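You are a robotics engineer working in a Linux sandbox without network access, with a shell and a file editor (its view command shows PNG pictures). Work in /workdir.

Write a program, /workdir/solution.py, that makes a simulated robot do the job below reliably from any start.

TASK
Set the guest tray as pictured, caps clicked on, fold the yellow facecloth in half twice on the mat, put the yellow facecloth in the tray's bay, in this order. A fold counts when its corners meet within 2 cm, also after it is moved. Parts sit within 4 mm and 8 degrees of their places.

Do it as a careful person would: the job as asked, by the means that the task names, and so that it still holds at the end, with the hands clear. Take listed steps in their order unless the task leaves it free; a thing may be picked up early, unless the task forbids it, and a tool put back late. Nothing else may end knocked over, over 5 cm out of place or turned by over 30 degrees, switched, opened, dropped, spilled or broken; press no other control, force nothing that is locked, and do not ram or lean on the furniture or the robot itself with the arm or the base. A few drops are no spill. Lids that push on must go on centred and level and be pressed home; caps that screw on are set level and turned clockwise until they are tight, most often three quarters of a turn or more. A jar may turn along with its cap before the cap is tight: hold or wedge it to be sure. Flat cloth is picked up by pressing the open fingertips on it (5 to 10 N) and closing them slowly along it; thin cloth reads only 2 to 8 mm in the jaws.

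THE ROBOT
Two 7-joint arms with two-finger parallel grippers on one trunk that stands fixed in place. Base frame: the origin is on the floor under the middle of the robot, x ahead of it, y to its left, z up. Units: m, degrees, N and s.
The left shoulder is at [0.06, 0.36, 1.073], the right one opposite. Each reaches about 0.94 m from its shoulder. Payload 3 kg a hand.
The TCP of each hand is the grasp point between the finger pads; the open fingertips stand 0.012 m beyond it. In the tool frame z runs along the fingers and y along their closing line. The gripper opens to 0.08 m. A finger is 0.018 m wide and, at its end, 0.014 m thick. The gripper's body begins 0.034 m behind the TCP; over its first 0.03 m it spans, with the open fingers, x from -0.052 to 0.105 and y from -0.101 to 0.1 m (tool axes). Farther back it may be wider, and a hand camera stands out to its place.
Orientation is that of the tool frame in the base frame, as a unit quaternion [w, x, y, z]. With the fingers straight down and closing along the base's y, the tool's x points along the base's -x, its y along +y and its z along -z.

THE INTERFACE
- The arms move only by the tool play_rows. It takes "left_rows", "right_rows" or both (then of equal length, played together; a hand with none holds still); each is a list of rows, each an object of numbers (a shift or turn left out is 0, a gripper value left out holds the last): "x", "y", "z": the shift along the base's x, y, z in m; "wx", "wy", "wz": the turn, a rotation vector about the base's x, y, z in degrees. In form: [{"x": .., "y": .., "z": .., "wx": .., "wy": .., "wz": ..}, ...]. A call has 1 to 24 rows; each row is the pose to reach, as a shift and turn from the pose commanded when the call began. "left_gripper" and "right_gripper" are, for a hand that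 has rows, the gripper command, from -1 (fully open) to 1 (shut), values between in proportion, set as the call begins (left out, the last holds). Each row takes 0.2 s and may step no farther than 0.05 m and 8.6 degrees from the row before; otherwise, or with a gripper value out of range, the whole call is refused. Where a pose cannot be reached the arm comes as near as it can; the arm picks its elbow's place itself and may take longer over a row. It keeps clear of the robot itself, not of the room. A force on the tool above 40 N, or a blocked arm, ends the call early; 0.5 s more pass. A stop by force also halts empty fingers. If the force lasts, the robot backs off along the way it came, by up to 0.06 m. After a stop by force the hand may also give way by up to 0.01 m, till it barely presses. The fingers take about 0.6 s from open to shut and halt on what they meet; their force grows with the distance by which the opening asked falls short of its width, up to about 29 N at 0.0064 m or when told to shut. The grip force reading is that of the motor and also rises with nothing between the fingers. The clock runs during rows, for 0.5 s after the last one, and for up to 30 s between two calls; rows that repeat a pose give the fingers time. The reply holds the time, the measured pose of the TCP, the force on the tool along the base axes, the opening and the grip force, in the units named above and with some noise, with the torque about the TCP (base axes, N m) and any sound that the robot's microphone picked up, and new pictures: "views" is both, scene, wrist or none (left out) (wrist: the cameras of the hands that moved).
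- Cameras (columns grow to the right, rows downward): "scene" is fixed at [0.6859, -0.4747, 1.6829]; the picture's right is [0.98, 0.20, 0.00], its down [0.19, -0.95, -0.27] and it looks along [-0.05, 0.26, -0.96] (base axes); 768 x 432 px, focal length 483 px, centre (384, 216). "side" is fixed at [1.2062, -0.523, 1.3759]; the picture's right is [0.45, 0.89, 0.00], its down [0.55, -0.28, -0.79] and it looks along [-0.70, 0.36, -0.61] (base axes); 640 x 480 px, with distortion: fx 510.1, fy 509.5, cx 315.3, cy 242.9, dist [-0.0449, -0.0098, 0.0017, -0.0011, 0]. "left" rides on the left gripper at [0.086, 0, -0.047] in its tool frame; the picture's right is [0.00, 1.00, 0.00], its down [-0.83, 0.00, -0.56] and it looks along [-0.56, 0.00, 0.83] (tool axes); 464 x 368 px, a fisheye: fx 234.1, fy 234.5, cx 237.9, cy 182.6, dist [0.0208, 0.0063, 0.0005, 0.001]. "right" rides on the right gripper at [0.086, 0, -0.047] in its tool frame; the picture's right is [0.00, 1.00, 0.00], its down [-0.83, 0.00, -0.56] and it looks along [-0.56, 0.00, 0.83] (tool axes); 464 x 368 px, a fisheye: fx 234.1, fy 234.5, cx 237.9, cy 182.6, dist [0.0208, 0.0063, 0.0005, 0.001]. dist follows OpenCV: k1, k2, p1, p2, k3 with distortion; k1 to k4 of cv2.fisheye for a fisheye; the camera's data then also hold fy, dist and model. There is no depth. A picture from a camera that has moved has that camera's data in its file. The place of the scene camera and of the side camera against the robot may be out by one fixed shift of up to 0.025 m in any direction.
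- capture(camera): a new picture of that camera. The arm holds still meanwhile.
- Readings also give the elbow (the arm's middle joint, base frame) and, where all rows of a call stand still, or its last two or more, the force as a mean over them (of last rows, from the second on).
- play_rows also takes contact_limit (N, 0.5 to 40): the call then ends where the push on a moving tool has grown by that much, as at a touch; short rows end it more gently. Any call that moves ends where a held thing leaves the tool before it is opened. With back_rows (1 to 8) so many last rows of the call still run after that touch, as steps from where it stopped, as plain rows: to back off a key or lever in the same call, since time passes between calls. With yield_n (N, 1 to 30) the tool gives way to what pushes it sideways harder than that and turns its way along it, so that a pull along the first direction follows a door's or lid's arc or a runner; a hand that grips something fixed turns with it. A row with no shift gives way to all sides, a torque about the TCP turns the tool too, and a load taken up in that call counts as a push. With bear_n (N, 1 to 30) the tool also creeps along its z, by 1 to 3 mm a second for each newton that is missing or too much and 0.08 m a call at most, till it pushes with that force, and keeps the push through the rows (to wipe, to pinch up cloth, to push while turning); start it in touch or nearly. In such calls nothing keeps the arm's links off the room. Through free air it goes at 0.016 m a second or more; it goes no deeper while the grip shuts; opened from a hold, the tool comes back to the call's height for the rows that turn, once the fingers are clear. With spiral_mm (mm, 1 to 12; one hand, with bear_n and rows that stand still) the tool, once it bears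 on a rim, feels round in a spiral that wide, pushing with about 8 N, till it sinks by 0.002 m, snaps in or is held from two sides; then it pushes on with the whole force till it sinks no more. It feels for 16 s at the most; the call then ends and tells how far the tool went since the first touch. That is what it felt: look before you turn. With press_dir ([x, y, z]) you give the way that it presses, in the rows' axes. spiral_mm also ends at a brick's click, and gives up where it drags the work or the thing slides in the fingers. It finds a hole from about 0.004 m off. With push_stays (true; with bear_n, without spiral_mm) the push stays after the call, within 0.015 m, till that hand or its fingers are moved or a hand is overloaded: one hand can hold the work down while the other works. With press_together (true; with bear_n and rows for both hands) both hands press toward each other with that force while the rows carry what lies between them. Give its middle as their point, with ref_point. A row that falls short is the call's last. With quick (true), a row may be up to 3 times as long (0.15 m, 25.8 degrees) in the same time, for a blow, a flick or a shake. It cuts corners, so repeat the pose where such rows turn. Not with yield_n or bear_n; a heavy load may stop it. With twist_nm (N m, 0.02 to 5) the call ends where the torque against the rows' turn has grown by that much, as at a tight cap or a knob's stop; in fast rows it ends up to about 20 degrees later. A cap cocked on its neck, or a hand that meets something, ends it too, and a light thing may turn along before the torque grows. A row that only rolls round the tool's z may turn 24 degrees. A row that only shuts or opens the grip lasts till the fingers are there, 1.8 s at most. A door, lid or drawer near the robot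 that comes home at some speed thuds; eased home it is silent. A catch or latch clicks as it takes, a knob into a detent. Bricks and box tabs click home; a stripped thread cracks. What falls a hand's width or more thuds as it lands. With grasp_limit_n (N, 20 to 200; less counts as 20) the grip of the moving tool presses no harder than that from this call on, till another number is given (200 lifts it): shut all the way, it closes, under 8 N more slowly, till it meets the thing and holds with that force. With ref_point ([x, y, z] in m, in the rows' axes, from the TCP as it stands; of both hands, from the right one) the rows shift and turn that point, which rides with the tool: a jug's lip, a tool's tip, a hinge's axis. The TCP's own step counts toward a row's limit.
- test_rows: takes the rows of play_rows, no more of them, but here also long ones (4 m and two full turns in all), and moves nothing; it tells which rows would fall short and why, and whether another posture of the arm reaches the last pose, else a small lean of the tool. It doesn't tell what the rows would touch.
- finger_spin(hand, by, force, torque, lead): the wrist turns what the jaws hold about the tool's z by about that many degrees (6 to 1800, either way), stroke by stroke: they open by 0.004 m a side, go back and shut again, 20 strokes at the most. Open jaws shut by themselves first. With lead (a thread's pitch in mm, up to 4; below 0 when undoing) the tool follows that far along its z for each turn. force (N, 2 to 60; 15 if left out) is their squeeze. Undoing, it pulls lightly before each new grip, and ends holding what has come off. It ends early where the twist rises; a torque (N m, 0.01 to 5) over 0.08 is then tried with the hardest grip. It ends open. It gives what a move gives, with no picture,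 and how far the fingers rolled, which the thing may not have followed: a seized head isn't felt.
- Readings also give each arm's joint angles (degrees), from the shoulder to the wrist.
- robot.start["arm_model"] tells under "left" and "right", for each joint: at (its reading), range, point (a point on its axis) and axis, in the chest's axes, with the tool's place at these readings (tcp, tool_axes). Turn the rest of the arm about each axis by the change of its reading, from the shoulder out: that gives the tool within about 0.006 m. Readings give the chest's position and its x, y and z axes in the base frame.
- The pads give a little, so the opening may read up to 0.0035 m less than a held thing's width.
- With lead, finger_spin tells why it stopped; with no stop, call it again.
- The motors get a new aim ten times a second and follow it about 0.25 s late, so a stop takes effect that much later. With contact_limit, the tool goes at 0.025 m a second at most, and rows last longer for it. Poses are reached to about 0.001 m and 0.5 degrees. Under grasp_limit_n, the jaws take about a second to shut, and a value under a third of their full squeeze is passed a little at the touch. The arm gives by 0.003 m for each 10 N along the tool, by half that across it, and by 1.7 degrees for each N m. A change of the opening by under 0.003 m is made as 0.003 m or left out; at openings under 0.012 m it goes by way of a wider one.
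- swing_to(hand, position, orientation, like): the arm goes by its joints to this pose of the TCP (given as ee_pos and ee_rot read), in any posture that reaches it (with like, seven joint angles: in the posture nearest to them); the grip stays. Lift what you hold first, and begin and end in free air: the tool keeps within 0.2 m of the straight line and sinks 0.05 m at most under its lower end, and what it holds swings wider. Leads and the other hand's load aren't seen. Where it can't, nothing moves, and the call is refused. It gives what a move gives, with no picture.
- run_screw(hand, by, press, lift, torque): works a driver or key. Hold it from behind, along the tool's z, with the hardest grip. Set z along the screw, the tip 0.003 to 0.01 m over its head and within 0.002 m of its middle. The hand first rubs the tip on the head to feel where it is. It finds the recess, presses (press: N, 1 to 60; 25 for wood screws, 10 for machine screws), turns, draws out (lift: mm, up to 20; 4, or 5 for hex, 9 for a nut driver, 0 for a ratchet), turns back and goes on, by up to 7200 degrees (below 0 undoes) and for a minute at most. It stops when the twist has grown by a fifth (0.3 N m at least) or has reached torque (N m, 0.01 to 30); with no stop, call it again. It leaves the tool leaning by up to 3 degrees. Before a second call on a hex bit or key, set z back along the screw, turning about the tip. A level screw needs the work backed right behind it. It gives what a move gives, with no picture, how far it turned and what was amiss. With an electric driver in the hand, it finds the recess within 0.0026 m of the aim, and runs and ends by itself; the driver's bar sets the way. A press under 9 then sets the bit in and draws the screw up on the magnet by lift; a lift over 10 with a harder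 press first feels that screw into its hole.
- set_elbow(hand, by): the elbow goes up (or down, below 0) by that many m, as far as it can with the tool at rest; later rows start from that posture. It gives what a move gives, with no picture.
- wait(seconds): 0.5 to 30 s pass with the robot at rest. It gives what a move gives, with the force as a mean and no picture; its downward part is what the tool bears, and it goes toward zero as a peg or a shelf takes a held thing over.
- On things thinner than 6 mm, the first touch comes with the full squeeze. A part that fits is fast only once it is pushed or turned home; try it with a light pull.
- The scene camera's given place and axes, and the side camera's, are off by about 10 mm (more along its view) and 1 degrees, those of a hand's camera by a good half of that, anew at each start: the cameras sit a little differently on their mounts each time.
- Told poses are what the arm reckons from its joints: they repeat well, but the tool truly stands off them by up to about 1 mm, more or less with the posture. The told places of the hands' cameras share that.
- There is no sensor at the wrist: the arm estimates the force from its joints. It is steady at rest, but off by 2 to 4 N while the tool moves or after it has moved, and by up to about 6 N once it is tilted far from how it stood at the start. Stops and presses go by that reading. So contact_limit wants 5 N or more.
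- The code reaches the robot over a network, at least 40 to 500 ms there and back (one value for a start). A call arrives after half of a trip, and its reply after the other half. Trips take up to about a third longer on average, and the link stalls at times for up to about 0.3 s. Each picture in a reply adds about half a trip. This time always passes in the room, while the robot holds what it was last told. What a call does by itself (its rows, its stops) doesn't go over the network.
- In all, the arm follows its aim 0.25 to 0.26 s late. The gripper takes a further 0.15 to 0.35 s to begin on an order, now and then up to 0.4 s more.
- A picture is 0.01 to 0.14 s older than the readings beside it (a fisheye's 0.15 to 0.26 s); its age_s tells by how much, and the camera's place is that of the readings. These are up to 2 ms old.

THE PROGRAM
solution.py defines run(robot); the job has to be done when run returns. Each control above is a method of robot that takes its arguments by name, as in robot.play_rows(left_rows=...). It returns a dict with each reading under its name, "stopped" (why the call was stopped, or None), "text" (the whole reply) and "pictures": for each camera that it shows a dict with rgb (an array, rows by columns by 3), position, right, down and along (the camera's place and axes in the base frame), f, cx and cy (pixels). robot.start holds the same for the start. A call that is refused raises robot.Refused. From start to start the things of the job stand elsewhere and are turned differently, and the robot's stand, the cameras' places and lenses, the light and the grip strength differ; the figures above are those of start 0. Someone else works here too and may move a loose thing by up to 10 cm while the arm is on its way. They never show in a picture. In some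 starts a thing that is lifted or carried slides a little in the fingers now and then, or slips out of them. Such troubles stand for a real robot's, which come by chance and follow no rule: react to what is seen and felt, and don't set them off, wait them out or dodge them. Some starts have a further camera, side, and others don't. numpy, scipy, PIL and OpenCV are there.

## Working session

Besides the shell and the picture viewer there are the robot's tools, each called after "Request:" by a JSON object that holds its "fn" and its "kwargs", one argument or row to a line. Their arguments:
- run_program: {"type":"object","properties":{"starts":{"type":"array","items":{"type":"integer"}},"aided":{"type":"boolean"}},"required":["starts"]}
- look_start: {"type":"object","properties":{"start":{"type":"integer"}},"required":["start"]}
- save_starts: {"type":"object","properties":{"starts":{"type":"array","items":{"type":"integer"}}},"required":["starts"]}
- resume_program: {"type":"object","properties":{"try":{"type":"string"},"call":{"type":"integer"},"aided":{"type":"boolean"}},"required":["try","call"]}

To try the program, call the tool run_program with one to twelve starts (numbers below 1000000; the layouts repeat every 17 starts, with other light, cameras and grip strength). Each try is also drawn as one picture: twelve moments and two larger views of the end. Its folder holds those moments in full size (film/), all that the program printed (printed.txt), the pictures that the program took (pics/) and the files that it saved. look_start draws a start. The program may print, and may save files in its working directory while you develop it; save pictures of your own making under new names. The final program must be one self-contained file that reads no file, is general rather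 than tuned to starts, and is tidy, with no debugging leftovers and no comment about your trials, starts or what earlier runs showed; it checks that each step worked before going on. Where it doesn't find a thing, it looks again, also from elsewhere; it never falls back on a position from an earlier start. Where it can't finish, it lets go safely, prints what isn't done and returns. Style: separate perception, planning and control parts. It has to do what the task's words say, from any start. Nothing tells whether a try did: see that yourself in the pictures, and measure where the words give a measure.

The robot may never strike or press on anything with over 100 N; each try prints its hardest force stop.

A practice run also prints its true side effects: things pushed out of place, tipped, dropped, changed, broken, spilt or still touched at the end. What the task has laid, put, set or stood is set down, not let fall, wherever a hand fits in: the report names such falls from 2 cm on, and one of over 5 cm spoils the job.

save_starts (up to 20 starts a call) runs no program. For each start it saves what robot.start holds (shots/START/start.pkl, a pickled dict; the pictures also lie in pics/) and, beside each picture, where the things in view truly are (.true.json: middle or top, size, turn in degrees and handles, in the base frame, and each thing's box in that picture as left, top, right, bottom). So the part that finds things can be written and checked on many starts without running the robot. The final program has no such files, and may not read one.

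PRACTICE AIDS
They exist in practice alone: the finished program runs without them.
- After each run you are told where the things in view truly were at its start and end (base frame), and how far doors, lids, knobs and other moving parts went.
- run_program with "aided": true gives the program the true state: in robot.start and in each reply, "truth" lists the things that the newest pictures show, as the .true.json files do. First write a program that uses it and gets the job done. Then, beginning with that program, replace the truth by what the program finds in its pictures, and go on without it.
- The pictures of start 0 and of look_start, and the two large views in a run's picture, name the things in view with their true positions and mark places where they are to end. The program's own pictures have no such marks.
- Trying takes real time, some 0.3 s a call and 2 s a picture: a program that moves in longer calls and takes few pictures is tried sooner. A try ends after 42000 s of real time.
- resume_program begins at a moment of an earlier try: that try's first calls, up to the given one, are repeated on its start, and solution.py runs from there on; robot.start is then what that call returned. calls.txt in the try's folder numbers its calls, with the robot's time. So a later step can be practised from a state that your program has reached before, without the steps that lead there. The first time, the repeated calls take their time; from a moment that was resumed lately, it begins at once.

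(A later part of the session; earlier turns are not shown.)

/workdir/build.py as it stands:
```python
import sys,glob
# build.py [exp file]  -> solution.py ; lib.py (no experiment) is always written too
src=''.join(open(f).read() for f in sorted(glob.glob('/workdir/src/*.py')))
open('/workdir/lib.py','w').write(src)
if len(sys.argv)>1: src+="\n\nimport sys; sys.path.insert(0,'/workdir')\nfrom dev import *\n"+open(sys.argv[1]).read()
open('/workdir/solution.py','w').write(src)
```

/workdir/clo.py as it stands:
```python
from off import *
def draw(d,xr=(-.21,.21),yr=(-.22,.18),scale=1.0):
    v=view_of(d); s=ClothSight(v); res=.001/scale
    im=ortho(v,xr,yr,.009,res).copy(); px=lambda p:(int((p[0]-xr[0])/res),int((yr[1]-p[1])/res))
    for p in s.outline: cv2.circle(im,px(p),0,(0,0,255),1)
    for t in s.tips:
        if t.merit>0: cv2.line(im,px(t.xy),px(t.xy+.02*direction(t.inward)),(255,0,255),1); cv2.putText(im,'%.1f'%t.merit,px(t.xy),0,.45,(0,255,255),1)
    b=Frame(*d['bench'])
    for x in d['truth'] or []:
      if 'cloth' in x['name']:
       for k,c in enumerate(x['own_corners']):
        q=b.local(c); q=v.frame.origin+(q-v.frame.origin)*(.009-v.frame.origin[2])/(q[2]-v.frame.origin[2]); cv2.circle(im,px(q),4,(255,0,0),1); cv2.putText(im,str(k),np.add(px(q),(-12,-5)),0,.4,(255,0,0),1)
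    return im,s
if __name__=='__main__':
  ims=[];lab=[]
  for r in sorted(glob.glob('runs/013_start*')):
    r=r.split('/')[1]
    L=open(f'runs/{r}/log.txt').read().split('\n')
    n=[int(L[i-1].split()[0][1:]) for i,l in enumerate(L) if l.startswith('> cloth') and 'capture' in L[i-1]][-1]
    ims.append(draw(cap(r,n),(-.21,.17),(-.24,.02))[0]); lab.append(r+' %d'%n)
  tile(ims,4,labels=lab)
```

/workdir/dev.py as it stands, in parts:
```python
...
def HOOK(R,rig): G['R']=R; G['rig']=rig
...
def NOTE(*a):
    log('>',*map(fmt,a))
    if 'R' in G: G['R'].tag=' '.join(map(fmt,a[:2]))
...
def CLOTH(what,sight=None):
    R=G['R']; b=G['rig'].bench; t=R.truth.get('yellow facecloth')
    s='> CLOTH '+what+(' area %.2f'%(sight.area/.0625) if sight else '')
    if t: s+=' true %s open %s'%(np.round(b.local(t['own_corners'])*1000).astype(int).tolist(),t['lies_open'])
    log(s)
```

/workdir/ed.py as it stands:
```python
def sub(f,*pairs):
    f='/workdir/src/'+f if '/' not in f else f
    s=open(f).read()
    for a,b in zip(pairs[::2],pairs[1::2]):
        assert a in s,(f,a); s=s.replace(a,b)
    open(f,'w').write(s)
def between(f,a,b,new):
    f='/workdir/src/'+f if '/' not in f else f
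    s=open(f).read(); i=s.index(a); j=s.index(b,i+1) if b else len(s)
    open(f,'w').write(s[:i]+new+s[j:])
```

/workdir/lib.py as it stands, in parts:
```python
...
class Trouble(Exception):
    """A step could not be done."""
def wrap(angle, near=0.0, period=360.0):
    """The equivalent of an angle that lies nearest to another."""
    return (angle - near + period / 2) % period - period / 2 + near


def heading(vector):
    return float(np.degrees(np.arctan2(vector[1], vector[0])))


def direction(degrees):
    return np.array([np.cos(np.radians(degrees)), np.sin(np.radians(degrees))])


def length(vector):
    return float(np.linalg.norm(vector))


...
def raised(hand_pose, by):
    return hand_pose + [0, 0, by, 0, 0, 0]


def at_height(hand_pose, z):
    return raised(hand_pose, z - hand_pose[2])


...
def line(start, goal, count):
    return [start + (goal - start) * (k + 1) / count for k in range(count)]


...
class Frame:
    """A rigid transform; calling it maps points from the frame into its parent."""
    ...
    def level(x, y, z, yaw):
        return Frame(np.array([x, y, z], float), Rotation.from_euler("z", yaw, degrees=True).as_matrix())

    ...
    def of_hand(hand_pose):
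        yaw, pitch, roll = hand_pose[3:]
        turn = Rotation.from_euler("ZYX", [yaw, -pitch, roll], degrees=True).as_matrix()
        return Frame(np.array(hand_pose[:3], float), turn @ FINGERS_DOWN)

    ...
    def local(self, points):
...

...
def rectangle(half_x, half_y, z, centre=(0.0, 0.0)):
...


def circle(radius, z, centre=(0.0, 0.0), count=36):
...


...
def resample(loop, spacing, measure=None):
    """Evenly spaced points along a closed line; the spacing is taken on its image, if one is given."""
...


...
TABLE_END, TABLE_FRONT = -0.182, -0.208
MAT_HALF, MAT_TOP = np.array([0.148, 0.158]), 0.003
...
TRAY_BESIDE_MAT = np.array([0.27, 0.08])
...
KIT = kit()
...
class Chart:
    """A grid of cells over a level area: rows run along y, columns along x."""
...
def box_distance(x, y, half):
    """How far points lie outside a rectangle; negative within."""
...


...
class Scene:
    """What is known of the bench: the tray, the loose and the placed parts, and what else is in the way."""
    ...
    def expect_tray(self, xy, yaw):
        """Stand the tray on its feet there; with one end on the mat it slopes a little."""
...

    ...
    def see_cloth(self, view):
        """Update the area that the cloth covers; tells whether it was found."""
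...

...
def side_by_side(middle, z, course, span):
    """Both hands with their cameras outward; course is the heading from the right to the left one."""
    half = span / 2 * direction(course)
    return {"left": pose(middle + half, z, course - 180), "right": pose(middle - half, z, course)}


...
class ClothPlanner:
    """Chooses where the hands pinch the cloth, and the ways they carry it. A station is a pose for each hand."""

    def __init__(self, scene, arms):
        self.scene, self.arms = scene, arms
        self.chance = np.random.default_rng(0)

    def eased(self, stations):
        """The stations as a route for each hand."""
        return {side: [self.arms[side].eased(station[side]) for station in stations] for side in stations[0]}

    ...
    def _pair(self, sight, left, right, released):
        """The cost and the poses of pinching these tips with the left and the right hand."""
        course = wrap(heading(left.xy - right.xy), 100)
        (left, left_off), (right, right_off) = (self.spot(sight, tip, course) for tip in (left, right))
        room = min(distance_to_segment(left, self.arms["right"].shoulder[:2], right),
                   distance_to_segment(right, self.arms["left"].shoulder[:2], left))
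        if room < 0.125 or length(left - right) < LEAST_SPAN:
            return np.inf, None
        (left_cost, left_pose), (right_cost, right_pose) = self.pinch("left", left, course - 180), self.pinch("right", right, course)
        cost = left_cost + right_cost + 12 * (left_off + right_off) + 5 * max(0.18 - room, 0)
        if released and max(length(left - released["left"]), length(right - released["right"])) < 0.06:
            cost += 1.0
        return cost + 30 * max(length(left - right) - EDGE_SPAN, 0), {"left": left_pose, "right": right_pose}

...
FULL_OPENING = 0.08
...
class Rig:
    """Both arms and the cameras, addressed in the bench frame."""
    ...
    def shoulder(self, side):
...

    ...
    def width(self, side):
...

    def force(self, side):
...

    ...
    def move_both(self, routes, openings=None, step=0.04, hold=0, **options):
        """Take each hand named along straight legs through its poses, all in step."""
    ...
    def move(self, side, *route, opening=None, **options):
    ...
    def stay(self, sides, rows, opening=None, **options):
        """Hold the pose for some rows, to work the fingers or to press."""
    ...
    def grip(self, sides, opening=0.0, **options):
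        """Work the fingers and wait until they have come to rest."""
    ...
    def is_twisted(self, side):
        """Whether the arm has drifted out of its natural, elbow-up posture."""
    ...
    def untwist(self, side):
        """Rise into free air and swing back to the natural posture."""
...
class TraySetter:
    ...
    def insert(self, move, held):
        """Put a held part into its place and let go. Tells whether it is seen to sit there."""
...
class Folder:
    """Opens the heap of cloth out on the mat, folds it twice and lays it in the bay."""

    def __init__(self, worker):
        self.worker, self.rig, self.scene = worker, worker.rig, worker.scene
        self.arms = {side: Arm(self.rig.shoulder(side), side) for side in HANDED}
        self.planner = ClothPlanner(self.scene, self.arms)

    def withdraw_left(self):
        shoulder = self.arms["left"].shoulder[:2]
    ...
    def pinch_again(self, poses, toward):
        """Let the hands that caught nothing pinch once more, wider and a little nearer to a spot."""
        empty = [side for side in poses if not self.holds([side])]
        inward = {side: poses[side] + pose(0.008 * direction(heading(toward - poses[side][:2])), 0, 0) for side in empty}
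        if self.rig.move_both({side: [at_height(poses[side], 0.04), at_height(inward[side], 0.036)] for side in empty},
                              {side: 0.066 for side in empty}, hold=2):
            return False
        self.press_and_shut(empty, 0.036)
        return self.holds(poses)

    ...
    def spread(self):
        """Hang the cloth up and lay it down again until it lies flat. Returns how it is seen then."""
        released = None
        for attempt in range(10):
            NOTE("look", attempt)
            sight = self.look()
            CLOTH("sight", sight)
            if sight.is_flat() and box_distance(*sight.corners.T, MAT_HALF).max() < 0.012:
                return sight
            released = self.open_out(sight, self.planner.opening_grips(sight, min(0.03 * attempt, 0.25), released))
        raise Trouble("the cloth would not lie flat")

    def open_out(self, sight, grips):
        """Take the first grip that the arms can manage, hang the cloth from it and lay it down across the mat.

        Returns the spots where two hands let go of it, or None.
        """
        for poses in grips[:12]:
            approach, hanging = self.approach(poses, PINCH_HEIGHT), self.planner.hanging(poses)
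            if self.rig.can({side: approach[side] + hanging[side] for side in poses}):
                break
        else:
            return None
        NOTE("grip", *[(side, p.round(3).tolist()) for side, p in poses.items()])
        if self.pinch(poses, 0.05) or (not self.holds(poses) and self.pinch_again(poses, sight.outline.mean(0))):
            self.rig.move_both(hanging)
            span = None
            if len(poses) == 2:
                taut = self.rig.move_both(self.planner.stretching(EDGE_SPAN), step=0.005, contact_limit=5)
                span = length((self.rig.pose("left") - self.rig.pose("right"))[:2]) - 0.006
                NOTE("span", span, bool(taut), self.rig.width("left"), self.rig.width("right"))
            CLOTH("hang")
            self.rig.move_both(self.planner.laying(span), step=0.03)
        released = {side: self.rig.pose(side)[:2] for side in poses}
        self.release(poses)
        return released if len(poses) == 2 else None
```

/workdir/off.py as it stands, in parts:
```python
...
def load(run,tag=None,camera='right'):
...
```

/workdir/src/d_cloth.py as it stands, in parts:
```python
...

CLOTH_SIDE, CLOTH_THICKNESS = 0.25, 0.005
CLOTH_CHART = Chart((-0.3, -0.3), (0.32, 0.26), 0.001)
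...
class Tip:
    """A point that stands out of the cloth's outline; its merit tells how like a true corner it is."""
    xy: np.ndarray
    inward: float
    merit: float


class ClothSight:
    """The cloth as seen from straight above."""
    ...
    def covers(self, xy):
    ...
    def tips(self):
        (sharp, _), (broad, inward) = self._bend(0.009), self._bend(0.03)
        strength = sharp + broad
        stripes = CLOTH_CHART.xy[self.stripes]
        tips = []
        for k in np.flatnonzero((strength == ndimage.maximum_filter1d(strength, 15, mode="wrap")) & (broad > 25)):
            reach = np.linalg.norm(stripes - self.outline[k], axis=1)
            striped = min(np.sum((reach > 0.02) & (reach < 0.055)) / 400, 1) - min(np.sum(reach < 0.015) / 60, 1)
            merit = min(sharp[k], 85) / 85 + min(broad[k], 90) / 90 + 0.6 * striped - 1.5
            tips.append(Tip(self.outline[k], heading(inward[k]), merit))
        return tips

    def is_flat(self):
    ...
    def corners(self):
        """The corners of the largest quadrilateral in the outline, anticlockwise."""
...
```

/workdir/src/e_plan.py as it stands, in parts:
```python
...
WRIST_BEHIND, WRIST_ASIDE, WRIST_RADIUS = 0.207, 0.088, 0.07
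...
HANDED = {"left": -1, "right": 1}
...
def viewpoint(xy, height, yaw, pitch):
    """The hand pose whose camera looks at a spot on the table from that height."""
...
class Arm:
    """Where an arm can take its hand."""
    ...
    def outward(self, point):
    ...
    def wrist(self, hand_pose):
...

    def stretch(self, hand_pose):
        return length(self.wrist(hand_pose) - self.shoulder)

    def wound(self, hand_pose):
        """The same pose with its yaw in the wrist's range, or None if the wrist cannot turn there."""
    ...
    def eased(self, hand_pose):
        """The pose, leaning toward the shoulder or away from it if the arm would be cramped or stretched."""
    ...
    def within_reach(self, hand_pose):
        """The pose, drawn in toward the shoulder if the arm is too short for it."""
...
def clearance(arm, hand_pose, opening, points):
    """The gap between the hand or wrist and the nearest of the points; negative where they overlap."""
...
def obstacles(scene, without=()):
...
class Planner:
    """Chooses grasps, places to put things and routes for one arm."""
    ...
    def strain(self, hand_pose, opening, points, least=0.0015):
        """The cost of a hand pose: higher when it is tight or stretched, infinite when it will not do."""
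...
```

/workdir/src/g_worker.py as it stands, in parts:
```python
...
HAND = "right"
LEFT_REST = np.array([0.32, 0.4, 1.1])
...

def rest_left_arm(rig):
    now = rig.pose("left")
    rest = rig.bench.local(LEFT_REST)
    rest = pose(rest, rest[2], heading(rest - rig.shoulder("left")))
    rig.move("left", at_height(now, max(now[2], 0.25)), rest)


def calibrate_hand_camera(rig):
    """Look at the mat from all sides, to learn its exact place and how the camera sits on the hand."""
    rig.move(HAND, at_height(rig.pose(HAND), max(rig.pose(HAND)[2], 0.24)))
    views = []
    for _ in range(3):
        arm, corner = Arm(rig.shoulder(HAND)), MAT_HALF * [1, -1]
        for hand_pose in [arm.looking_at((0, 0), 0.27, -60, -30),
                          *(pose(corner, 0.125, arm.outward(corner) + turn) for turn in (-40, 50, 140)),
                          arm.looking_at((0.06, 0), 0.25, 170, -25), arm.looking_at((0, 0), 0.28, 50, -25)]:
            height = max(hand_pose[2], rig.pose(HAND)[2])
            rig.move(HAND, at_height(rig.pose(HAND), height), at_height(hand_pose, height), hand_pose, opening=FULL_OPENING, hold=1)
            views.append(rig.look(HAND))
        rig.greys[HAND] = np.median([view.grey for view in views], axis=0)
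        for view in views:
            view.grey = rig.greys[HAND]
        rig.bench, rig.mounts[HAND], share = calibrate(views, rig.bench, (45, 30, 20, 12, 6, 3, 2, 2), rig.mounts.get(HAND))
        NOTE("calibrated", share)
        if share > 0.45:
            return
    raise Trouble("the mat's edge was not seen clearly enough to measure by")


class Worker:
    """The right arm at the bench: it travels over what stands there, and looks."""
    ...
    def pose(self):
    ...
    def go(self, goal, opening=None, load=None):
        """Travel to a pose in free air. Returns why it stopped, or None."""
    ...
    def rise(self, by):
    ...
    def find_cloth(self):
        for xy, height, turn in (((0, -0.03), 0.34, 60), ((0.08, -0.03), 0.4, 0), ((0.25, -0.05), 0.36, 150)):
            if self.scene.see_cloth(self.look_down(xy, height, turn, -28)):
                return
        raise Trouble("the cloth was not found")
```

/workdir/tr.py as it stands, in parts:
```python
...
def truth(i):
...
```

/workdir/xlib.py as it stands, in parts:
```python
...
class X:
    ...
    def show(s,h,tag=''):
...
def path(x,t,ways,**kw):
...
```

```bash
cd /workdir && cp -r src /tmp/src_017 && python - <<'E'
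from ed import *
sub('d_cloth.py','''    """A point that stands out of the cloth's outline; its merit tells how like a true corner it is."""
    xy: np.ndarray
    inward: float
    merit: float
''','''    """A point that stands out of the cloth's outline; its merit tells how like a true corner it is."""
    xy: np.ndarray
    inward: float
    merit: float
    index: int
''','''heading(inward[k]), merit))
        return tips
''','''heading(inward[k]), merit, k))
        return tips

    def promise(self, tip, other):
        """How likely two tips are the ends of one edge of the cloth."""
        steps = abs(wrap(tip.index - other.index, 0, len(self.outline)))
        run = steps * np.linalg.norm(np.diff(self.outline, axis=0), axis=1).mean()
        too_far = np.clip((length(tip.xy - other.xy) - CLOTH_SIDE - 0.01) / 0.03, 0, 1)
        return tip.merit + other.merit - 1.3 * min(abs(run - CLOTH_SIDE) / 0.04, 1) - 3 * too_far

    def edges(self, way):
        """The corners of the edge that faces away from that heading and of the one that faces it, each left to right."""
        back_to_front = self.corners[np.argsort(self.corners @ direction(way))].reshape(2, 2, 2)
        return np.array([edge[np.argsort(edge @ direction(way - 90))] for edge in back_to_front])
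''')
sub('e_plan.py','''    def stretch(self, hand_pose):
''','''    def bulk(self, hand_pose):
        """Points round the hand's body and its wrist."""
        body = [resample(rectangle(0.08, 0.101, z, (0.028, 0)), 0.03) for z in (-0.034, -0.07, -0.11)]
        return np.vstack([Frame.of_hand(hand_pose)(np.vstack(body)), self.wrist(hand_pose) + circle(WRIST_RADIUS, 0, count=12)])

    def stretch(self, hand_pose):
''')
E
cat > src/e_plan2.py <<'E'


# ======================================================================================
# Planning: the cloth
# ======================================================================================

PINCH_OPENING, PINCH_HEIGHT, PINCH_PRESS = 0.044, 0.016, 8
OVER_BOARD = 0.28
LEAST_SPAN, EDGE_SPAN = 0.15, 0.24
LAY_FROM, LAY_TO = np.array([0.22, -0.025, 0.31]), np.array([-0.085, -0.025, 0.032])
LAY_FROM_ONE, LAY_TO_ONE = (0.24, -0.15), (-0.11, 0.08)


@dataclass(frozen=True)
class Fold:
    """A fold in half: the flap of so many layers travels toward a heading.

    The hands pinch it at these shares of its edge, from the left, and so far in. They stop
    short of the other edge by the lead, since the pinched hem unrolls when it is let go.
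    """
    way: float
    layers: int
    hands: tuple
    opening: float
    inset: float
    press: float
    lead: float

    @property
    def surface(self):
        """The height of the cloth before the fold."""
        return MAT_TOP + self.layers * CLOTH_THICKNESS


FIRST_FOLD = Fold(180, 1, (("right", 0.085), ("left", 0.915)), PINCH_OPENING, 0.016, PINCH_PRESS, 0.063)
SECOND_FOLD = Fold(-90, 2, (("right", 0.5),), PINCH_OPENING, 0.016, 10, 0.055)


def side_by_side(middle, z, course, span):
    """Both hands with their cameras outward; course is the heading from the right to the left one."""
    half = span / 2 * direction(course)
    return {"left": pose(middle + half, z, course - 180), "right": pose(middle - half, z, course)}


def distance_to_segment(point, start, end):
    share = np.clip((point - start) @ (end - start) / length(end - start) ** 2, 0, 1)
    return length(start + share * (end - start) - point)


class ClothPlanner:
    """Chooses where the hands pinch the cloth, and the ways they carry it. A station is a pose for each hand."""

    def __init__(self, scene, arms, left_rest):
        self.scene, self.arms, self.left_rest = scene, arms, left_rest
        self.chance = np.random.default_rng(0)

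    def routes(self, stations):
        """The stations as a route for each hand."""
        return {side: [self.arms[side].eased(station[side]) for station in stations] for side in stations[0]}

    def approach(self, poses):
        """The stations that lead to a pinch: first the right hand stands over its spot, then the left one."""
        over = {side: at_height(hand_pose, OVER_BOARD if len(poses) == 2 else 0.1) for side, hand_pose in poses.items()}
        return [{**over, "left": self.left_rest}] * (len(poses) == 2) + [over, poses]

    def is_clear(self, stations):
        """Whether the hands keep off each other, and off all that stands on the bench, along these stations."""
        points = obstacles(self.scene)
        paths = {side: [step for start, end in zip(route, route[1:]) for step in line(start, end, 4)]
                 for side, route in self.routes(stations).items()}
        for station in (dict(zip(paths, steps)) for steps in zip(*paths.values())):
            for side, hand_pose in station.items():
                others = [self.arms[other].bulk(station[other]) for other in station if other != side]
                if (clearance(self.arms[side], hand_pose, PINCH_OPENING, points) < 0.002
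                        or any(clearance(self.arms[side], hand_pose, PINCH_OPENING, bulk) < 0.012 for bulk in others)):
                    return False
        return True

    def pinch(self, side, xy, yaws, height=PINCH_HEIGHT):
        """The cost and the pose of the easiest pinch at that spot, leaning if the room or the reach asks for it."""
        planner, points = Planner(self.scene, self.arms[side]), obstacles(self.scene)
        for pitch in (0, -10, 10, -20, 20):
            poses = [pose(xy, height, yaw, pitch) for yaw in yaws]
            costs = [planner.strain(hand_pose, PINCH_OPENING, points, 0.003) for hand_pose in poses]
            if np.isfinite(min(costs)):
                return (min(costs) + abs(pitch) / 8) / 10, self.arms[side].wound(poses[np.argmin(costs)])
        return np.inf, None

    @staticmethod
    def spot(sight, tip, yaw):
        """The spot nearest to a tip with cloth between the fingers and table under them, and how far off it is."""
        cells = Chart(tip.xy - 0.08, tip.xy + 0.08, 0.002).xy.reshape(-1, 2)
        cells = cells[np.all(cells > np.array([TABLE_END, TABLE_FRONT]) + 0.025, axis=1) & (cells[:, 0] < MAT_HALF[0] + 0.005)]
        cells = cells[sight.covers(cells)]
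        jaws = Frame.level(0, 0, 0, yaw)(rectangle(0.006, 0.015, 0))[:, :2]
        costs = (np.linalg.norm(cells - tip.xy - 0.021 * direction(tip.inward), axis=1)
                 + 0.004 * np.sum(~sight.covers(cells[:, None] + jaws), axis=1))
        return (cells[np.argmin(costs)], costs.min()) if len(cells) else (tip.xy, np.inf)

    def _pair(self, sight, left, right, released):
        """The cost and the poses of pinching these tips with the left and the right hand."""
        course = wrap(heading(left.xy - right.xy), 100)
        (left, left_off), (right, right_off) = (self.spot(sight, tip, course) for tip in (left, right))
        room = min(distance_to_segment(left, self.arms["right"].shoulder[:2], right),
                   distance_to_segment(right, self.arms["left"].shoulder[:2], left))
        if room < 0.13 or length(left - right) < LEAST_SPAN:
            return np.inf, None
        (left_cost, left_pose), (right_cost, right_pose) = self.pinch("left", left, [course - 180]), self.pinch("right", right, [course])
        cost = left_cost + right_cost + 12 * (left_off + right_off) + 5 * max(0.17 - room, 0)
        if not np.isfinite(cost) or abs(right_pose[3] - course) + abs(left_pose[3] - course + 180) > 1:
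            return np.inf, None
        if released and max(length(left - released["left"]), length(right - released["right"])) < 0.07:
            cost += 1.0
        return cost, {"left": left_pose, "right": right_pose}

    def opening_grips(self, sight, doubt, released):
        """Pinches that may open the cloth up, the likeliest first: two corners of one edge if such show.

        The two spots that the hands have just released would only give the same heap again.
        """
        tips = sorted(sight.tips, key=lambda tip: -tip.merit)[:7]
        choices = []
        for tip in tips:
            for other in tips:
                if length(tip.xy - other.xy) > LEAST_SPAN:
                    cost, poses = self._pair(sight, tip, other, released)
                    choices.append((cost - sight.promise(tip, other), poses))
            for yaw in (tip.inward - 90, tip.inward):
                xy, off = self.spot(sight, tip, yaw)
                cost, hand_pose = self.pinch("right", xy, [yaw, yaw + 180])
                choices.append((cost + 12 * off - tip.merit + 2.2, {"right": hand_pose}))
        choices = [(cost + doubt * self.chance.normal(), poses) for cost, poses in choices if np.isfinite(cost)]
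        return [poses for _, poses in sorted(choices, key=lambda choice: choice[0])]

    @staticmethod
    def hanging(poses):
        """The stations that lift the pinched cloth clear and bring it to where it is laid down from."""
        if len(poses) == 1:
            return [{"right": at_height(poses["right"], 0.2)}, {"right": pose(LAY_FROM_ONE, 0.37, 135)}]
        left, right = poses["left"][:2], poses["right"][:2]
        middle, course = (left + right) / 2, wrap(heading(left - right), 100)
        span = np.clip(0.9 * length(left - right), LEAST_SPAN, EDGE_SPAN - 0.035)
        return [side_by_side(middle + (LAY_FROM[:2] - middle) * k ** 2, LAY_FROM[2] * k ** 0.6, course + (90 - course) * k, span)
                for k in (0.2, 0.4, 0.6, 0.8, 1)]

    @staticmethod
    def stretching(span):
        return [side_by_side(LAY_FROM[:2], LAY_FROM[2], 90, span)]

    @staticmethod
    def laying(span=None):
        """The stations that lay the hanging cloth down, drawing it along a little; from one hand if there is no span."""
        if span is None:
            return [{"right": step} for step in line(pose(LAY_FROM_ONE, 0.37, 135), pose(LAY_TO_ONE, 0.032, 135), 4)]
        return [side_by_side(step[:2], step[2], 90, span) for step in line(LAY_FROM, LAY_TO, 4)]

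    def folding(self, sight, fold):
        """The pinch for a fold and the stations of the arc that carries the flap over, or None if it cannot be made."""
        edge, goal = sight.edges(fold.way)
        way, goal_way = (direction(heading(ends[1] - ends[0]) + 90) for ends in (edge, goal))
        poses, ends = {}, {}
        for side, share in fold.hands:
            yaw = heading(way) + np.array([-90 * HANDED[side]] if len(fold.hands) == 2 else [-90, 90])
            poses[side] = self.pinch(side, edge[0] + share * (edge[1] - edge[0]) + fold.inset * way, yaw, fold.surface + 0.008)[1]
            if poses[side] is None:
                return None
            ends[side] = pose(goal[0] + share * (goal[1] - goal[0]) - fold.lead * goal_way, 2 * fold.surface + 0.014, poses[side][3])
        arc = [{side: raised(poses[side] + (ends[side] - poses[side]) * (1 - np.cos(angle)) / 2, 0.09 * np.sin(angle)) for side in poses}
               for angle in np.linspace(0, np.pi, 9)[1:]]
        return poses, arc
E
cat > src/i_cloth.py <<'E'


# ======================================================================================
# The job: spreading and folding the cloth
# ======================================================================================

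EMPTY_WIDTH, CLOTH_GRIP = 0.0015, 29
SLIDE_PRESS = 6


class Folder:
    """Opens the heap of cloth out on the mat, folds it twice and lays it in the bay."""

    def __init__(self, worker):
        self.worker, self.rig, self.scene = worker, worker.rig, worker.scene
        self.planner = ClothPlanner(self.scene, {side: Arm(self.rig.shoulder(side), side) for side in HANDED}, left_rest(self.rig))

    def follow(self, stations, **options):
        """Take the hands through the stations. Returns why they stopped, or None."""
        return self.rig.move_both(self.planner.routes(stations), **options)

    def can(self, poses, stations):
        """Whether the hands can get to a pinch and go on through these stations."""
        stations = self.planner.approach(poses) + stations
        return self.planner.is_clear(stations) and self.rig.can(self.planner.routes(stations))

    def look(self, middle=LAY_TO[:2] + [0.09, 0], height=0.35, z=0.009):
        """The cloth from straight above that spot."""
        for middle, turn, height in ((middle, 50, height), ((0.1, -0.05), 0, 0.42), ((-0.05, -0.1), 110, 0.42)):
            yaw = self.worker.arm.outward(np.array(middle)) + turn
            hand_pose = viewpoint(middle + height / 4 * direction(yaw), height, yaw, -20)
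            self.worker.go(self.worker.arm.within_reach(hand_pose), FULL_OPENING)
            view = self.worker.look()
            if self.scene.see_cloth(view):
                return ClothSight(view, z)
        raise Trouble("the cloth was not found")

    def pinch(self, poses, height, opening=PINCH_OPENING, press=PINCH_PRESS):
        """Come down to that height, press the open fingertips on the cloth and shut them. Returns False if the way was blocked."""
        *over, _ = self.planner.approach(poses)
        return not (self.worker.go(self.planner.routes(over)["right"][0], opening)
                    or (len(poses) == 2 and self.rig.move("left", self.planner.routes(over)["left"][-1], opening=opening))
                    or self.rig.move_both({side: [at_height(poses[side], max(height, 0.08))] for side in poses})
                    or self.rig.move_both({side: [at_height(poses[side], height)] for side in poses}, step=0.015)
                    or self.press_and_shut(poses, height - poses["right"][2], press))

    def press_and_shut(self, sides, depth, press):
        self.rig.stay(sides, 5 + int(depth / 0.005), bear_n=press)
        self.rig.stay(sides, 8, 0.0, bear_n=press, grasp_limit_n=CLOTH_GRIP)
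        self.rig.stay(sides, 1)
        NOTE("pinched", *[(side, self.rig.width(side), round(float(self.rig.pose(side)[2]), 4)) for side in sides])

    def pinch_again(self, poses, toward):
        """Let the hands that caught nothing pinch once more, wider and a little nearer to a spot."""
        empty = [side for side in poses if not self.holds([side])]
        inward = {side: poses[side] + pose(0.007 * direction(heading(toward - poses[side][:2])), 0, 0) for side in empty}
        if not self.rig.move_both({side: [at_height(poses[side], 0.04), at_height(inward[side], 0.036)] for side in empty},
                                  {side: 0.06 for side in empty}, hold=2):
            self.press_and_shut(empty, 0.02, PINCH_PRESS + 2)

    def holds(self, sides):
        return all(EMPTY_WIDTH < self.rig.width(side) < 0.03 for side in sides)

    def release(self, sides, way=None):
        """Let go and rise. Drawing the fingers off toward a heading unrolls the pinched hem."""
        self.rig.grip(sides, 0.03 if way is not None else PINCH_OPENING)
        stations = [{side: self.rig.pose(side) for side in sides}]
        if way is not None:
            stations = [{side: now + pose(0.035 * direction(way), 0.008, 0) for side, now in stations[0].items()}]
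        self.follow(stations + [{side: raised(now, 0.05) for side, now in stations[0].items()}], step=0.02)
        if len(sides) == 2:
            self.follow([{side: at_height(now, OVER_BOARD) for side, now in stations[0].items()}])
            rest_left_arm(self.rig)

    def spread(self):
        """Hang the cloth up and lay it down again until it lies flat. Returns how it is seen then."""
        released = None
        for attempt in range(14):
            NOTE("look", attempt)
            sight = self.look()
            CLOTH("sight", sight)
            if sight.is_flat() and box_distance(*sight.corners.T, MAT_HALF).max() < 0.015:
                if (plan := self.planner.folding(sight, FIRST_FOLD)) and self.can(*plan):
                    return sight
                NOTE("flat but no fold", plan is None)
            released = self.open_out(sight, self.planner.opening_grips(sight, min(0.03 * attempt, 0.4), released))
        raise Trouble("the cloth would not lie flat")

    def open_out(self, sight, grips):
        """Take the first grip that the arms can manage, hang the cloth from it and lay it down across the mat.

        Returns the spots where two hands let go of it, or None.
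        """
        poses = next((poses for poses in grips[:25] if self.can(poses, self.planner.hanging(poses))), None)
        if poses is None:
            return None
        NOTE("grip", *[(side, p.round(3).tolist()) for side, p in poses.items()])
        NOTE("rank", [g is poses for g in grips].index(True))
        if self.pinch(poses, 0.045) and not self.holds(poses):
            self.pinch_again(poses, sight.outline.mean(0))
        if not self.holds(poses):
            self.release(poses)
            return None
        self.follow(self.planner.hanging(poses))
        span = self.stretch() if len(poses) == 2 else None
        CLOTH("hang")
        self.follow(self.planner.laying(span), step=0.03)
        released = {side: self.rig.pose(side)[:2] for side in poses}
        self.release(poses, 180 if span else heading(np.subtract(LAY_TO_ONE, LAY_FROM_ONE)))
        return released if span else None

    def stretch(self):
        """Draw the hands apart until the cloth between them is taut. Returns the span at which it just sags."""
        def span():
            return length((self.rig.pose("left") - self.rig.pose("right"))[:2])

        self.follow(self.planner.stretching(span() + 0.004), step=0.004)
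        taut = self.follow(self.planner.stretching(EDGE_SPAN), step=0.005, contact_limit=6)
        NOTE("span", span(), bool(taut), self.rig.width("left"), self.rig.width("right"))
        return span() - 0.005

    def turn_over(self, sight, fold):
        """Carry the flap over. Tells whether the hands held it all the way."""
        plan = self.planner.folding(sight, fold)
        if plan is None or not self.can(*plan):
            return False
        poses, arc = plan
        carried = (self.pinch(poses, fold.surface + 0.018, fold.opening, fold.press) and self.holds(poses)
                   and not self.follow(arc, step=0.02, hold=1))
        CLOTH("carried")
        self.release(poses, fold.way if carried else None)
        return carried

    def slide(self, xy, shift, surface):
        """Draw the top layer along under the shut fingertips."""
        hand_pose = self.planner.pinch(HAND, xy, range(0, 360, 30), surface + 0.008)[1]
        if hand_pose is None or self.worker.go(raised(hand_pose, 0.05), 0.0):
            return
        self.rig.move(HAND, raised(hand_pose, 0.002), step=0.012)
        self.rig.stay([HAND], 5, bear_n=SLIDE_PRESS)
        NOTE("slide", self.worker.pose[2] - surface, self.rig.force(HAND))
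        self.rig.move(HAND, self.worker.pose + pose(shift, 0, 0), step=0.003, hold=1, bear_n=SLIDE_PRESS)
        self.worker.rise(0.04)
E
python - <<'E'
import sys; sys.path.insert(0,'/workdir')
from ed import *
between('g_worker.py','def rest_left_arm','def calibrate_hand_camera','''def left_rest(rig):
    rest = rig.bench.local(LEFT_REST)
    return pose(rest, rest[2], heading(rest - rig.shoulder("left")))


def rest_left_arm(rig):
    now = rig.pose("left")
    rig.move("left", at_height(now, max(now[2], OVER_BOARD)), left_rest(rig))
    if rig.is_twisted("left"):
        rig.untwist("left")
        rig.move("left", left_rest(rig))


''')
sub('d_cloth.py','CLOTH_SIDE, CLOTH_THICKNESS = 0.25, 0.005','CLOTH_SIDE, CLOTH_THICKNESS = 0.25, 0.006')
E
cat > exp/cl.py <<'E'
def tc(R,rig): return rig.bench.local(R.truth['yellow facecloth']['own_corners'])
def mm(a): return np.round(1000*np.asarray(a)).astype(int).tolist()
def resumed(robot,run='014_start9',n=91):
    import pickle
    R=Rec(robot); rig=Rig(R); HOOK(R,rig); d=pickle.load(open(f'/workdir/runs/{run}/d/{n:03d}.pkl','rb'))
    rig.bench=Frame(*d['bench']); rig.mounts={k:Frame(*v) for k,v in d['mounts'].items()}; rig.greys=d['greys']
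    w=Worker(rig); w.scene.expect_tray(TRAY_BESIDE_MAT,0); rest_left_arm(rig)
    return R,rig,w,Folder(w)
E
cat exp/cl.py - > exp/x.py <<'E'
def run(robot):
    R,rig,w,f=resumed(robot)
    NOTE('look',0); s=f.look(); CLOTH('flat',s); log('> corners',mm(s.corners),s.is_flat())
    log('>',f.turn_over(s,FIRST_FOLD))
    NOTE('folded',1); s=f.look(np.array([-.06,-.02]),.3,.012); CLOTH('fold1',s); log('> corners',mm(s.corners))
    log('>',f.turn_over(s,SECOND_FOLD))
    NOTE('folded',2); s=f.look(np.array([-.06,-.08]),.28,.018); CLOTH('fold2',s); log('> corners',mm(s.corners))
E
python build.py exp/x.py; cat > /tmp/t.py <<'E'
from off import *
import time
D=pickle.load(open('/tmp/looks.pkl','rb'))
ST={'A':((-.355,-.196),(-.355,.524),0),'B':((-.355,-.246),(-.355,.474),0),'C':((-.355,-.296),(-.355,.424),0),'D':((-.117,-.449),(-.627,.06),45),'E':((-.117,-.548),(-.627,-.039),45)}
def planner(k):
    r,l,y=ST[k]; sc=Scene(); sc.expect_tray(TRAY_BESIDE_MAT,0); sc.placed={p:Frame.level(*p.place,0) for p in KIT}
    rest=np.array(l)+Frame.level(0,0,0,y)([.26,.04,0])[:2]
    return ClothPlanner(sc,{'right':Arm(np.array([*r,.333])),'left':Arm(np.array([*l,.333]),'left')},pose(rest,.36,y+9))
def label(d,xy,r=.016):
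    k=np.argmin(np.linalg.norm(d['P']-xy,axis=1))
    if length(d['P'][k]-xy)>r: return None
    if sorted(np.linalg.norm(d['P']-d['P'][k],axis=1))[1]<.04: return 'dbl'
    return int(k)
def good(d):
    T=[(label(d,t.xy),t) for t in d['s'].tips]; T=[(k,t) for k,t in T if isinstance(k,int)]
    return [(a,b) for i,(k,a) in enumerate(T) for m,b in T[:i] if (k-m)%2 and length(a.xy-b.xy)>.15]
from collections import Counter
for k in 'ACE':
    P=planner(k); c=Counter(); t0=time.time()
    for d in D[::3]:
        if d['open']>.93:
            pl=P.folding(d['s'],FIRST_FOLD); c['flat',bool(pl),bool(pl) and P.is_clear(P.approach(pl[0])+pl[1])]+=1; continue
        G=P.opening_grips(d['s'],0,None); g=next((g for g in G[:25] if P.is_clear(P.approach(g)+P.hanging(g))),None)
        if g is None: c['nothing']+=1; continue
        ks=[label(d,p[:2],.045) for p in g.values()]
        if len(ks)==1: act='one'
        elif all(isinstance(k,int) for k in ks): act='adjacent' if (ks[0]-ks[1])%2 else 'diagonal'
        else: act='+'.join(sorted('corner' if isinstance(k,int) else str(k) for k in ks))
        c[bool(good(d)),act]+=1; c['rank>0']+=g is not G[0]
    print(k,sorted(c.items(),key=str),time.time()-t0)
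E
./py pairs.py && ./py /tmp/t.py
```

```text
212
A [('rank>0', 13), (('flat', True, True), 10), ((False, 'None+None'), 3), ((False, 'None+corner'), 5), ((False, 'adjacent'), 3), ((False, 'corner+dbl'), 8), ((False, 'dbl+dbl'), 1), ((False, 'diagonal'), 3), ((False, 'one'), 7), ((True, 'None+None'), 1), ((True, 'None+corner'), 2), ((True, 'adjacent'), 22), ((True, 'one'), 6)] 9.863049745559692
C [('rank>0', 9), (('flat', True, True), 10), ((False, 'None+None'), 1), ((False, 'None+corner'), 6), ((False, 'adjacent'), 3), ((False, 'corner+dbl'), 9), ((False, 'dbl+dbl'), 3), ((False, 'diagonal'), 3), ((False, 'one'), 5), ((True, 'None+corner'), 1), ((True, 'adjacent'), 26), ((True, 'one'), 4)] 10.202441692352295
E [('rank>0', 7), (('flat', True, True), 10), ((False, 'None+corner'), 8), ((False, 'adjacent'), 2), ((False, 'corner+dbl'), 12), ((False, 'dbl+dbl'), 3), ((False, 'diagonal'), 2), ((False, 'one'), 3), ((True, 'None+corner'), 3), ((True, 'adjacent'), 26), ((True, 'one'), 2)] 10.296475648880005
```

Request:
{"fn": "resume_program", "kwargs": {
  "try": "014_start9",
  "call": 91,
  "aided": true
}}

```text
start 9: the program ran to its end; ended at 271 s after 30 calls; force stops 0; side effects: none; picture: runs/020_start9/film.png
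truly, at the start (base frame, m): soap dish middle [0.819, -0.462, 0.749], turned -41.0 degrees; soap rest middle [0.785, -0.536, 0.746], turned -25.0 degrees; guest soap middle [0.726, -0.433, 0.749], turned 52.0 degrees; cotton pot middle [0.785, -0.378, 0.763], turned -48.0 degrees; pot lid middle [0.67, -0.383, 0.749], turned -51.0 degrees; shampoo bottle middle [0.653, -0.245, 0.78], turned -59.0 degrees; lotion bottle middle [0.612, -0.344, 0.78], turned -114.0 degrees; shower gel bottle middle [0.699, -0.278, 0.78], turned -42.0 degrees; bath oil bottle middle [0.658, -0.312, 0.78], turned -54.0 degrees; bottle cap middle [0.58, -0.289, 0.748], turned -26.0 degrees; bottle cap middle [0.523, -0.321, 0.748], turned -112.0 degrees; bottle cap middle [0.562, -0.364, 0.748], turned -154.0 degrees; bottle cap middle [0.683, -0.472, 0.748], turned 129.0 degrees; yellow facecloth middle [0.478, -0.055, 0.765], its own corners [[0.387, -0.092, 0.755], [0.467, -0.075, 0.746], [0.606, -0.125, 0.758], [0.385, -0.063, 0.759]], 32% lying open; mat top [0.531, -0.056, 0.743], turned -45.0 degrees; tray's bay top [0.778, -0.19, 0.748], turned -45.0 degrees
truly, at the end (base frame, m): soap dish middle [0.819, -0.462, 0.749], turned -41.0 degrees; soap rest middle [0.785, -0.536, 0.746], turned -25.0 degrees; guest soap middle [0.726, -0.433, 0.749], turned 52.0 degrees; cotton pot middle [0.785, -0.378, 0.763], turned -48.0 degrees; pot lid middle [0.67, -0.383, 0.749], turned -51.0 degrees; shampoo bottle middle [0.653, -0.245, 0.78], turned -59.0 degrees; lotion bottle middle [0.612, -0.344, 0.78], turned -114.0 degrees; shower gel bottle middle [0.699, -0.278, 0.78], turned -42.0 degrees; bath oil bottle middle [0.658, -0.312, 0.78], turned -54.0 degrees; bottle cap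 middle [0.58, -0.289, 0.748], turned -26.0 degrees; bottle cap middle [0.523, -0.321, 0.748], turned -112.0 degrees; bottle cap middle [0.562, -0.364, 0.748], turned -154.0 degrees; bottle cap middle [0.683, -0.472, 0.748], turned 129.0 degrees; yellow facecloth middle [0.442, -0.056, 0.754], its own corners [[0.404, 0.039, 0.743], [0.348, -0.095, 0.751], [0.353, -0.081, 0.757], [0.363, -0.09, 0.761]], 35% lying open; mat top [0.531, -0.056, 0.743], turned -45.0 degrees; tray's bay top [0.778, -0.19, 0.748], turned -45.0 degrees
```

```bash
cd /workdir; grep -E '^>|STOP|reach' runs/020_start9/log.txt | cut -c1-250; ./py looks.py 20 1 folded,look
```

```text
> look 0
> CLOTH flat area 1.05 true [[-147, 96, 10], [-115, -155, 11], [139, -127, 7], [106, 127, 8]] open 1.0
> corners [[-143, 95], [-115, -150], [136, -126], [105, 128]] True
 #4 test every row is in reach
> pinched ('right', 0.0044, 0.0187) ('left', 0.0041, 0.0193)
> CLOTH carried true [[-133, 98, 8], [-101, -157, 11], [-48, -143, 15], [-79, 96, 13]] open 0.51
> True
> folded 1
> CLOTH fold1 area 0.52 true [[-134, 97, 7], [-101, -157, 8], [-107, -152, 21], [-136, 95, 21]] open 0.51
> corners [[-136, 100], [-106, -151], [18, -143], [-12, 114]]
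 #19 test every row is in reach
> pinched ('right', 0.0041, 0.0214)
> CLOTH carried true [[-155, -24, 3], [-101, -157, 11], [-107, -143, 17], [-105, -75, 34]] open 0.34
> True
> folded 2
> CLOTH fold2 area 0.32 true [[-156, -22, 3], [-101, -157, 11], [-107, -143, 17], [-94, -143, 21]] open 0.35
> corners [[-133, 28], [-98, -150], [17, -130], [-10, -6]]
```

View /workdir/v/a.png

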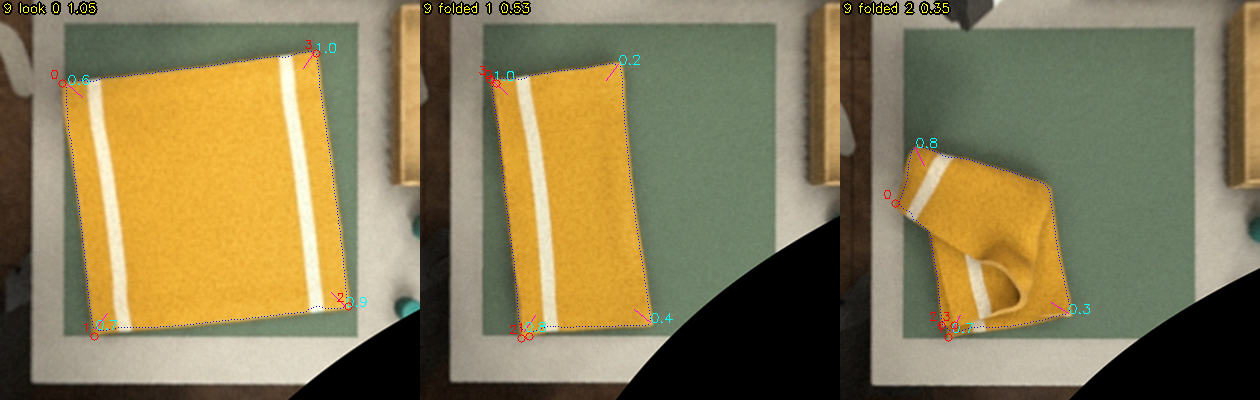

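```bash
cd /workdir
sed -n 106,111p runs/020_start9/calls.txt; cat exp/cl.py - > exp/x.py <<'E'
def scoop(rig,w,xy,way,op,roll,press,steps,surface=.015):
    n=direction(way); yaw=min((way-90,way+90),key=lambda y:w.planner.strain(pose(xy,.02,y),op,np.zeros((0,3))))
    sg=1 if abs(wrap(yaw-way+90))<1 else -1
    p=w.arm.wound(pose(xy,surface+.012,yaw,0,sg*roll))
    w.go(raised(p,.05),op); rig.move(HAND,p,step=.015); rig.stay([HAND],10,bear_n=press); p1=w.pose
    if steps:
        for k in range(1,steps+1):
            q=w.pose; q[:2]=p1[:2]+n*(op/2-.004)*k/steps; q[3:]=p[3:]
            rig.move(HAND,q,opening=op+(.008-op)*k/steps,step=.004,hold=1,bear_n=press)
    rig.stay([HAND],6,0.0,bear_n=press,grasp_limit_n=29); rig.stay([HAND],1)
    return p1,w.pose
def run(robot):
    R,rig,w,f=resumed(robot)
    for k,(op,inset,roll,press,steps) in enumerate([(.044,.014,6,10,4),(.044,.014,6,10,0),(.044,.014,10,12,4),(.044,.014,3,18,4),(.044,.014,10,12,0),(.044,.014,0,20,0)]):
        way=-90 if k%2==0 else 90
        NOTE('folded',k); s=f.look(np.array([-.06,-.02]),.3,.012); C=tc(R,rig); edge,goal=s.edges(way); n=direction(heading(edge[1]-edge[0])+90)
        ks=np.argsort(C[:,:2]@n)[:2]; ks=ks[np.argsort(C[ks,2])]
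        p1,p2=scoop(rig,w,edge.mean(0)+inset*n,heading(n),op,roll,press,steps); W=rig.width(HAND); C1=tc(R,rig)
        up=[p2+pose(n*.09*(1-np.cos(a)),.09*np.sin(a),0) for a in (.5,1,1.5)]
        rig.move(HAND,*up,step=.025,hold=1); C2=tc(R,rig); top=w.pose
        rig.move(HAND,*up[1::-1],p2+pose(0*n,.004,0),step=.025); f.release([HAND],heading(-n)); C3=tc(R,rig)
        log('> TRIAL',op,inset,roll,press,steps,'z',mm([p1[2],p2[2]]),'w',W,'pinch moved',mm((C1-C)[ks,:2]@n),'held',mm(C2[ks]-top[:3]),'after',mm(C3[ks]-C[ks]),'offset before',mm((C[ks[1]]-C[ks[0]])[:2]@n))
    NOTE('folded',9); f.look(np.array([-.06,-.02]),.3,.012)
E
python build.py exp/x.py; python -c "
from lib import *
f=Frame.of_hand(pose((0,0),0,-180,0,6)); print('way -90: outer finger is at +y:',f([[0,.03,0],[0,-.03,0]]))"
```

```text
106 240.2 s play_rows
107 244.8 s play_rows
108 247.6 s play_rows
109 247.6 s capture
110 247.9 s test_rows
111 251.5 s play_rows
way -90: outer finger is at +y: [[ 3.65381417e-18 -2.98356569e-02  3.13585390e-03]
 [-3.65381417e-18  2.98356569e-02 -3.13585390e-03]]
```

Request:
{"fn": "resume_program", "kwargs": {
  "try": "020_start9",
  "call": 109,
  "aided": true
}}

```text
start 9: the program ran to its end; ended at 407 s after 83 calls; force stops 0; side effects: none; picture: runs/021_start9/film.png
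truly, at the start (base frame, m): soap dish middle [0.819, -0.462, 0.749], turned -41.0 degrees; soap rest middle [0.785, -0.536, 0.746], turned -25.0 degrees; guest soap middle [0.726, -0.433, 0.749], turned 52.0 degrees; cotton pot middle [0.785, -0.378, 0.763], turned -48.0 degrees; pot lid middle [0.67, -0.383, 0.749], turned -51.0 degrees; shampoo bottle middle [0.653, -0.245, 0.78], turned -59.0 degrees; lotion bottle middle [0.612, -0.344, 0.78], turned -114.0 degrees; shower gel bottle middle [0.699, -0.278, 0.78], turned -42.0 degrees; bath oil bottle middle [0.658, -0.312, 0.78], turned -54.0 degrees; bottle cap middle [0.58, -0.289, 0.748], turned -26.0 degrees; bottle cap middle [0.523, -0.321, 0.748], turned -112.0 degrees; bottle cap middle [0.562, -0.364, 0.748], turned -154.0 degrees; bottle cap middle [0.683, -0.472, 0.748], turned 129.0 degrees; yellow facecloth middle [0.478, -0.055, 0.765], its own corners [[0.387, -0.092, 0.755], [0.467, -0.075, 0.746], [0.606, -0.125, 0.758], [0.385, -0.063, 0.759]], 32% lying open; mat top [0.531, -0.056, 0.743], turned -45.0 degrees; tray's bay top [0.778, -0.19, 0.748], turned -45.0 degrees
truly, at the end (base frame, m): soap dish middle [0.819, -0.462, 0.749], turned -41.0 degrees; soap rest middle [0.785, -0.536, 0.746], turned -25.0 degrees; guest soap middle [0.726, -0.433, 0.749], turned 52.0 degrees; cotton pot middle [0.785, -0.378, 0.763], turned -48.0 degrees; pot lid middle [0.67, -0.383, 0.749], turned -51.0 degrees; shampoo bottle middle [0.653, -0.245, 0.78], turned -59.0 degrees; lotion bottle middle [0.612, -0.344, 0.78], turned -114.0 degrees; shower gel bottle middle [0.699, -0.278, 0.78], turned -42.0 degrees; bath oil bottle middle [0.658, -0.312, 0.78], turned -54.0 degrees; bottle cap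 middle [0.58, -0.289, 0.748], turned -26.0 degrees; bottle cap middle [0.523, -0.321, 0.748], turned -112.0 degrees; bottle cap middle [0.562, -0.364, 0.748], turned -154.0 degrees; bottle cap middle [0.683, -0.472, 0.748], turned 129.0 degrees; yellow facecloth middle [0.468, -0.035, 0.75], its own corners [[0.508, 0.099, 0.746], [0.378, -0.113, 0.746], [0.343, -0.093, 0.761], [0.506, 0.103, 0.754]], 50% lying open; mat top [0.531, -0.056, 0.743], turned -45.0 degrees; tray's bay top [0.778, -0.19, 0.748], turned -45.0 degrees
```

```bash
cd /workdir; grep -E '^> TRIAL|STOP|reach' runs/021_start9/log.txt | cut -c1-250; ./py looks.py 21 .52 folded,look
```

```text
 #9 n=3 t=261.3 {'right_gripper': 0.575, 'bear_n': 10} r [0.5384, 0.0555, 0.7618] F[0.2, -0.9, 4.1] w16.0 g3 STOP stopped in row 3 (right hand): the held thing left the tool; the commanded pose is now the measured one stopped in row 3 (right hand): t
> TRIAL 0.044 0.014 6 10 4 z [19, 21] w 0.0099 pinch moved [7, 7] held [[-48, 8, 1], [-59, 4, 11]] after [[10, 1, -1], [2, 6, -6]] offset before 2
> TRIAL 0.044 0.014 6 10 0 z [19, 20] w 0.0109 pinch moved [-3, -3] held [[-31, -43, -13], [-59, -19, 16]] after [[4, -6, -1], [0, -10, -5]] offset before 5
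> TRIAL 0.044 0.014 10 12 4 z [21, 19] w 0.0116 pinch moved [10, 13] held [[-40, 26, -2], [-53, 21, -1]] after [[6, -1, 0], [4, 5, -3]] offset before 0
> TRIAL 0.044 0.014 3 18 4 z [19, 20] w 0.0133 pinch moved [7, 7] held [[-36, -35, -15], [-59, -18, 14]] after [[-3, 0, 0], [0, 0, 0]] offset before 5
> TRIAL 0.044 0.014 10 12 0 z [21, 20] w 0.0133 pinch moved [-1, -4] held [[-49, -3, -11], [-53, 4, 9]] after [[-5, 2, 0], [-2, 8, 1]] offset before -7
> TRIAL 0.044 0.014 0 20 0 z [20, 20] w 0.0058 pinch moved [1, -6] held [[-7, -61, -33], [-55, -12, 14]] after [[35, 13, -1], [3, -8, 5]] offset before 12
```

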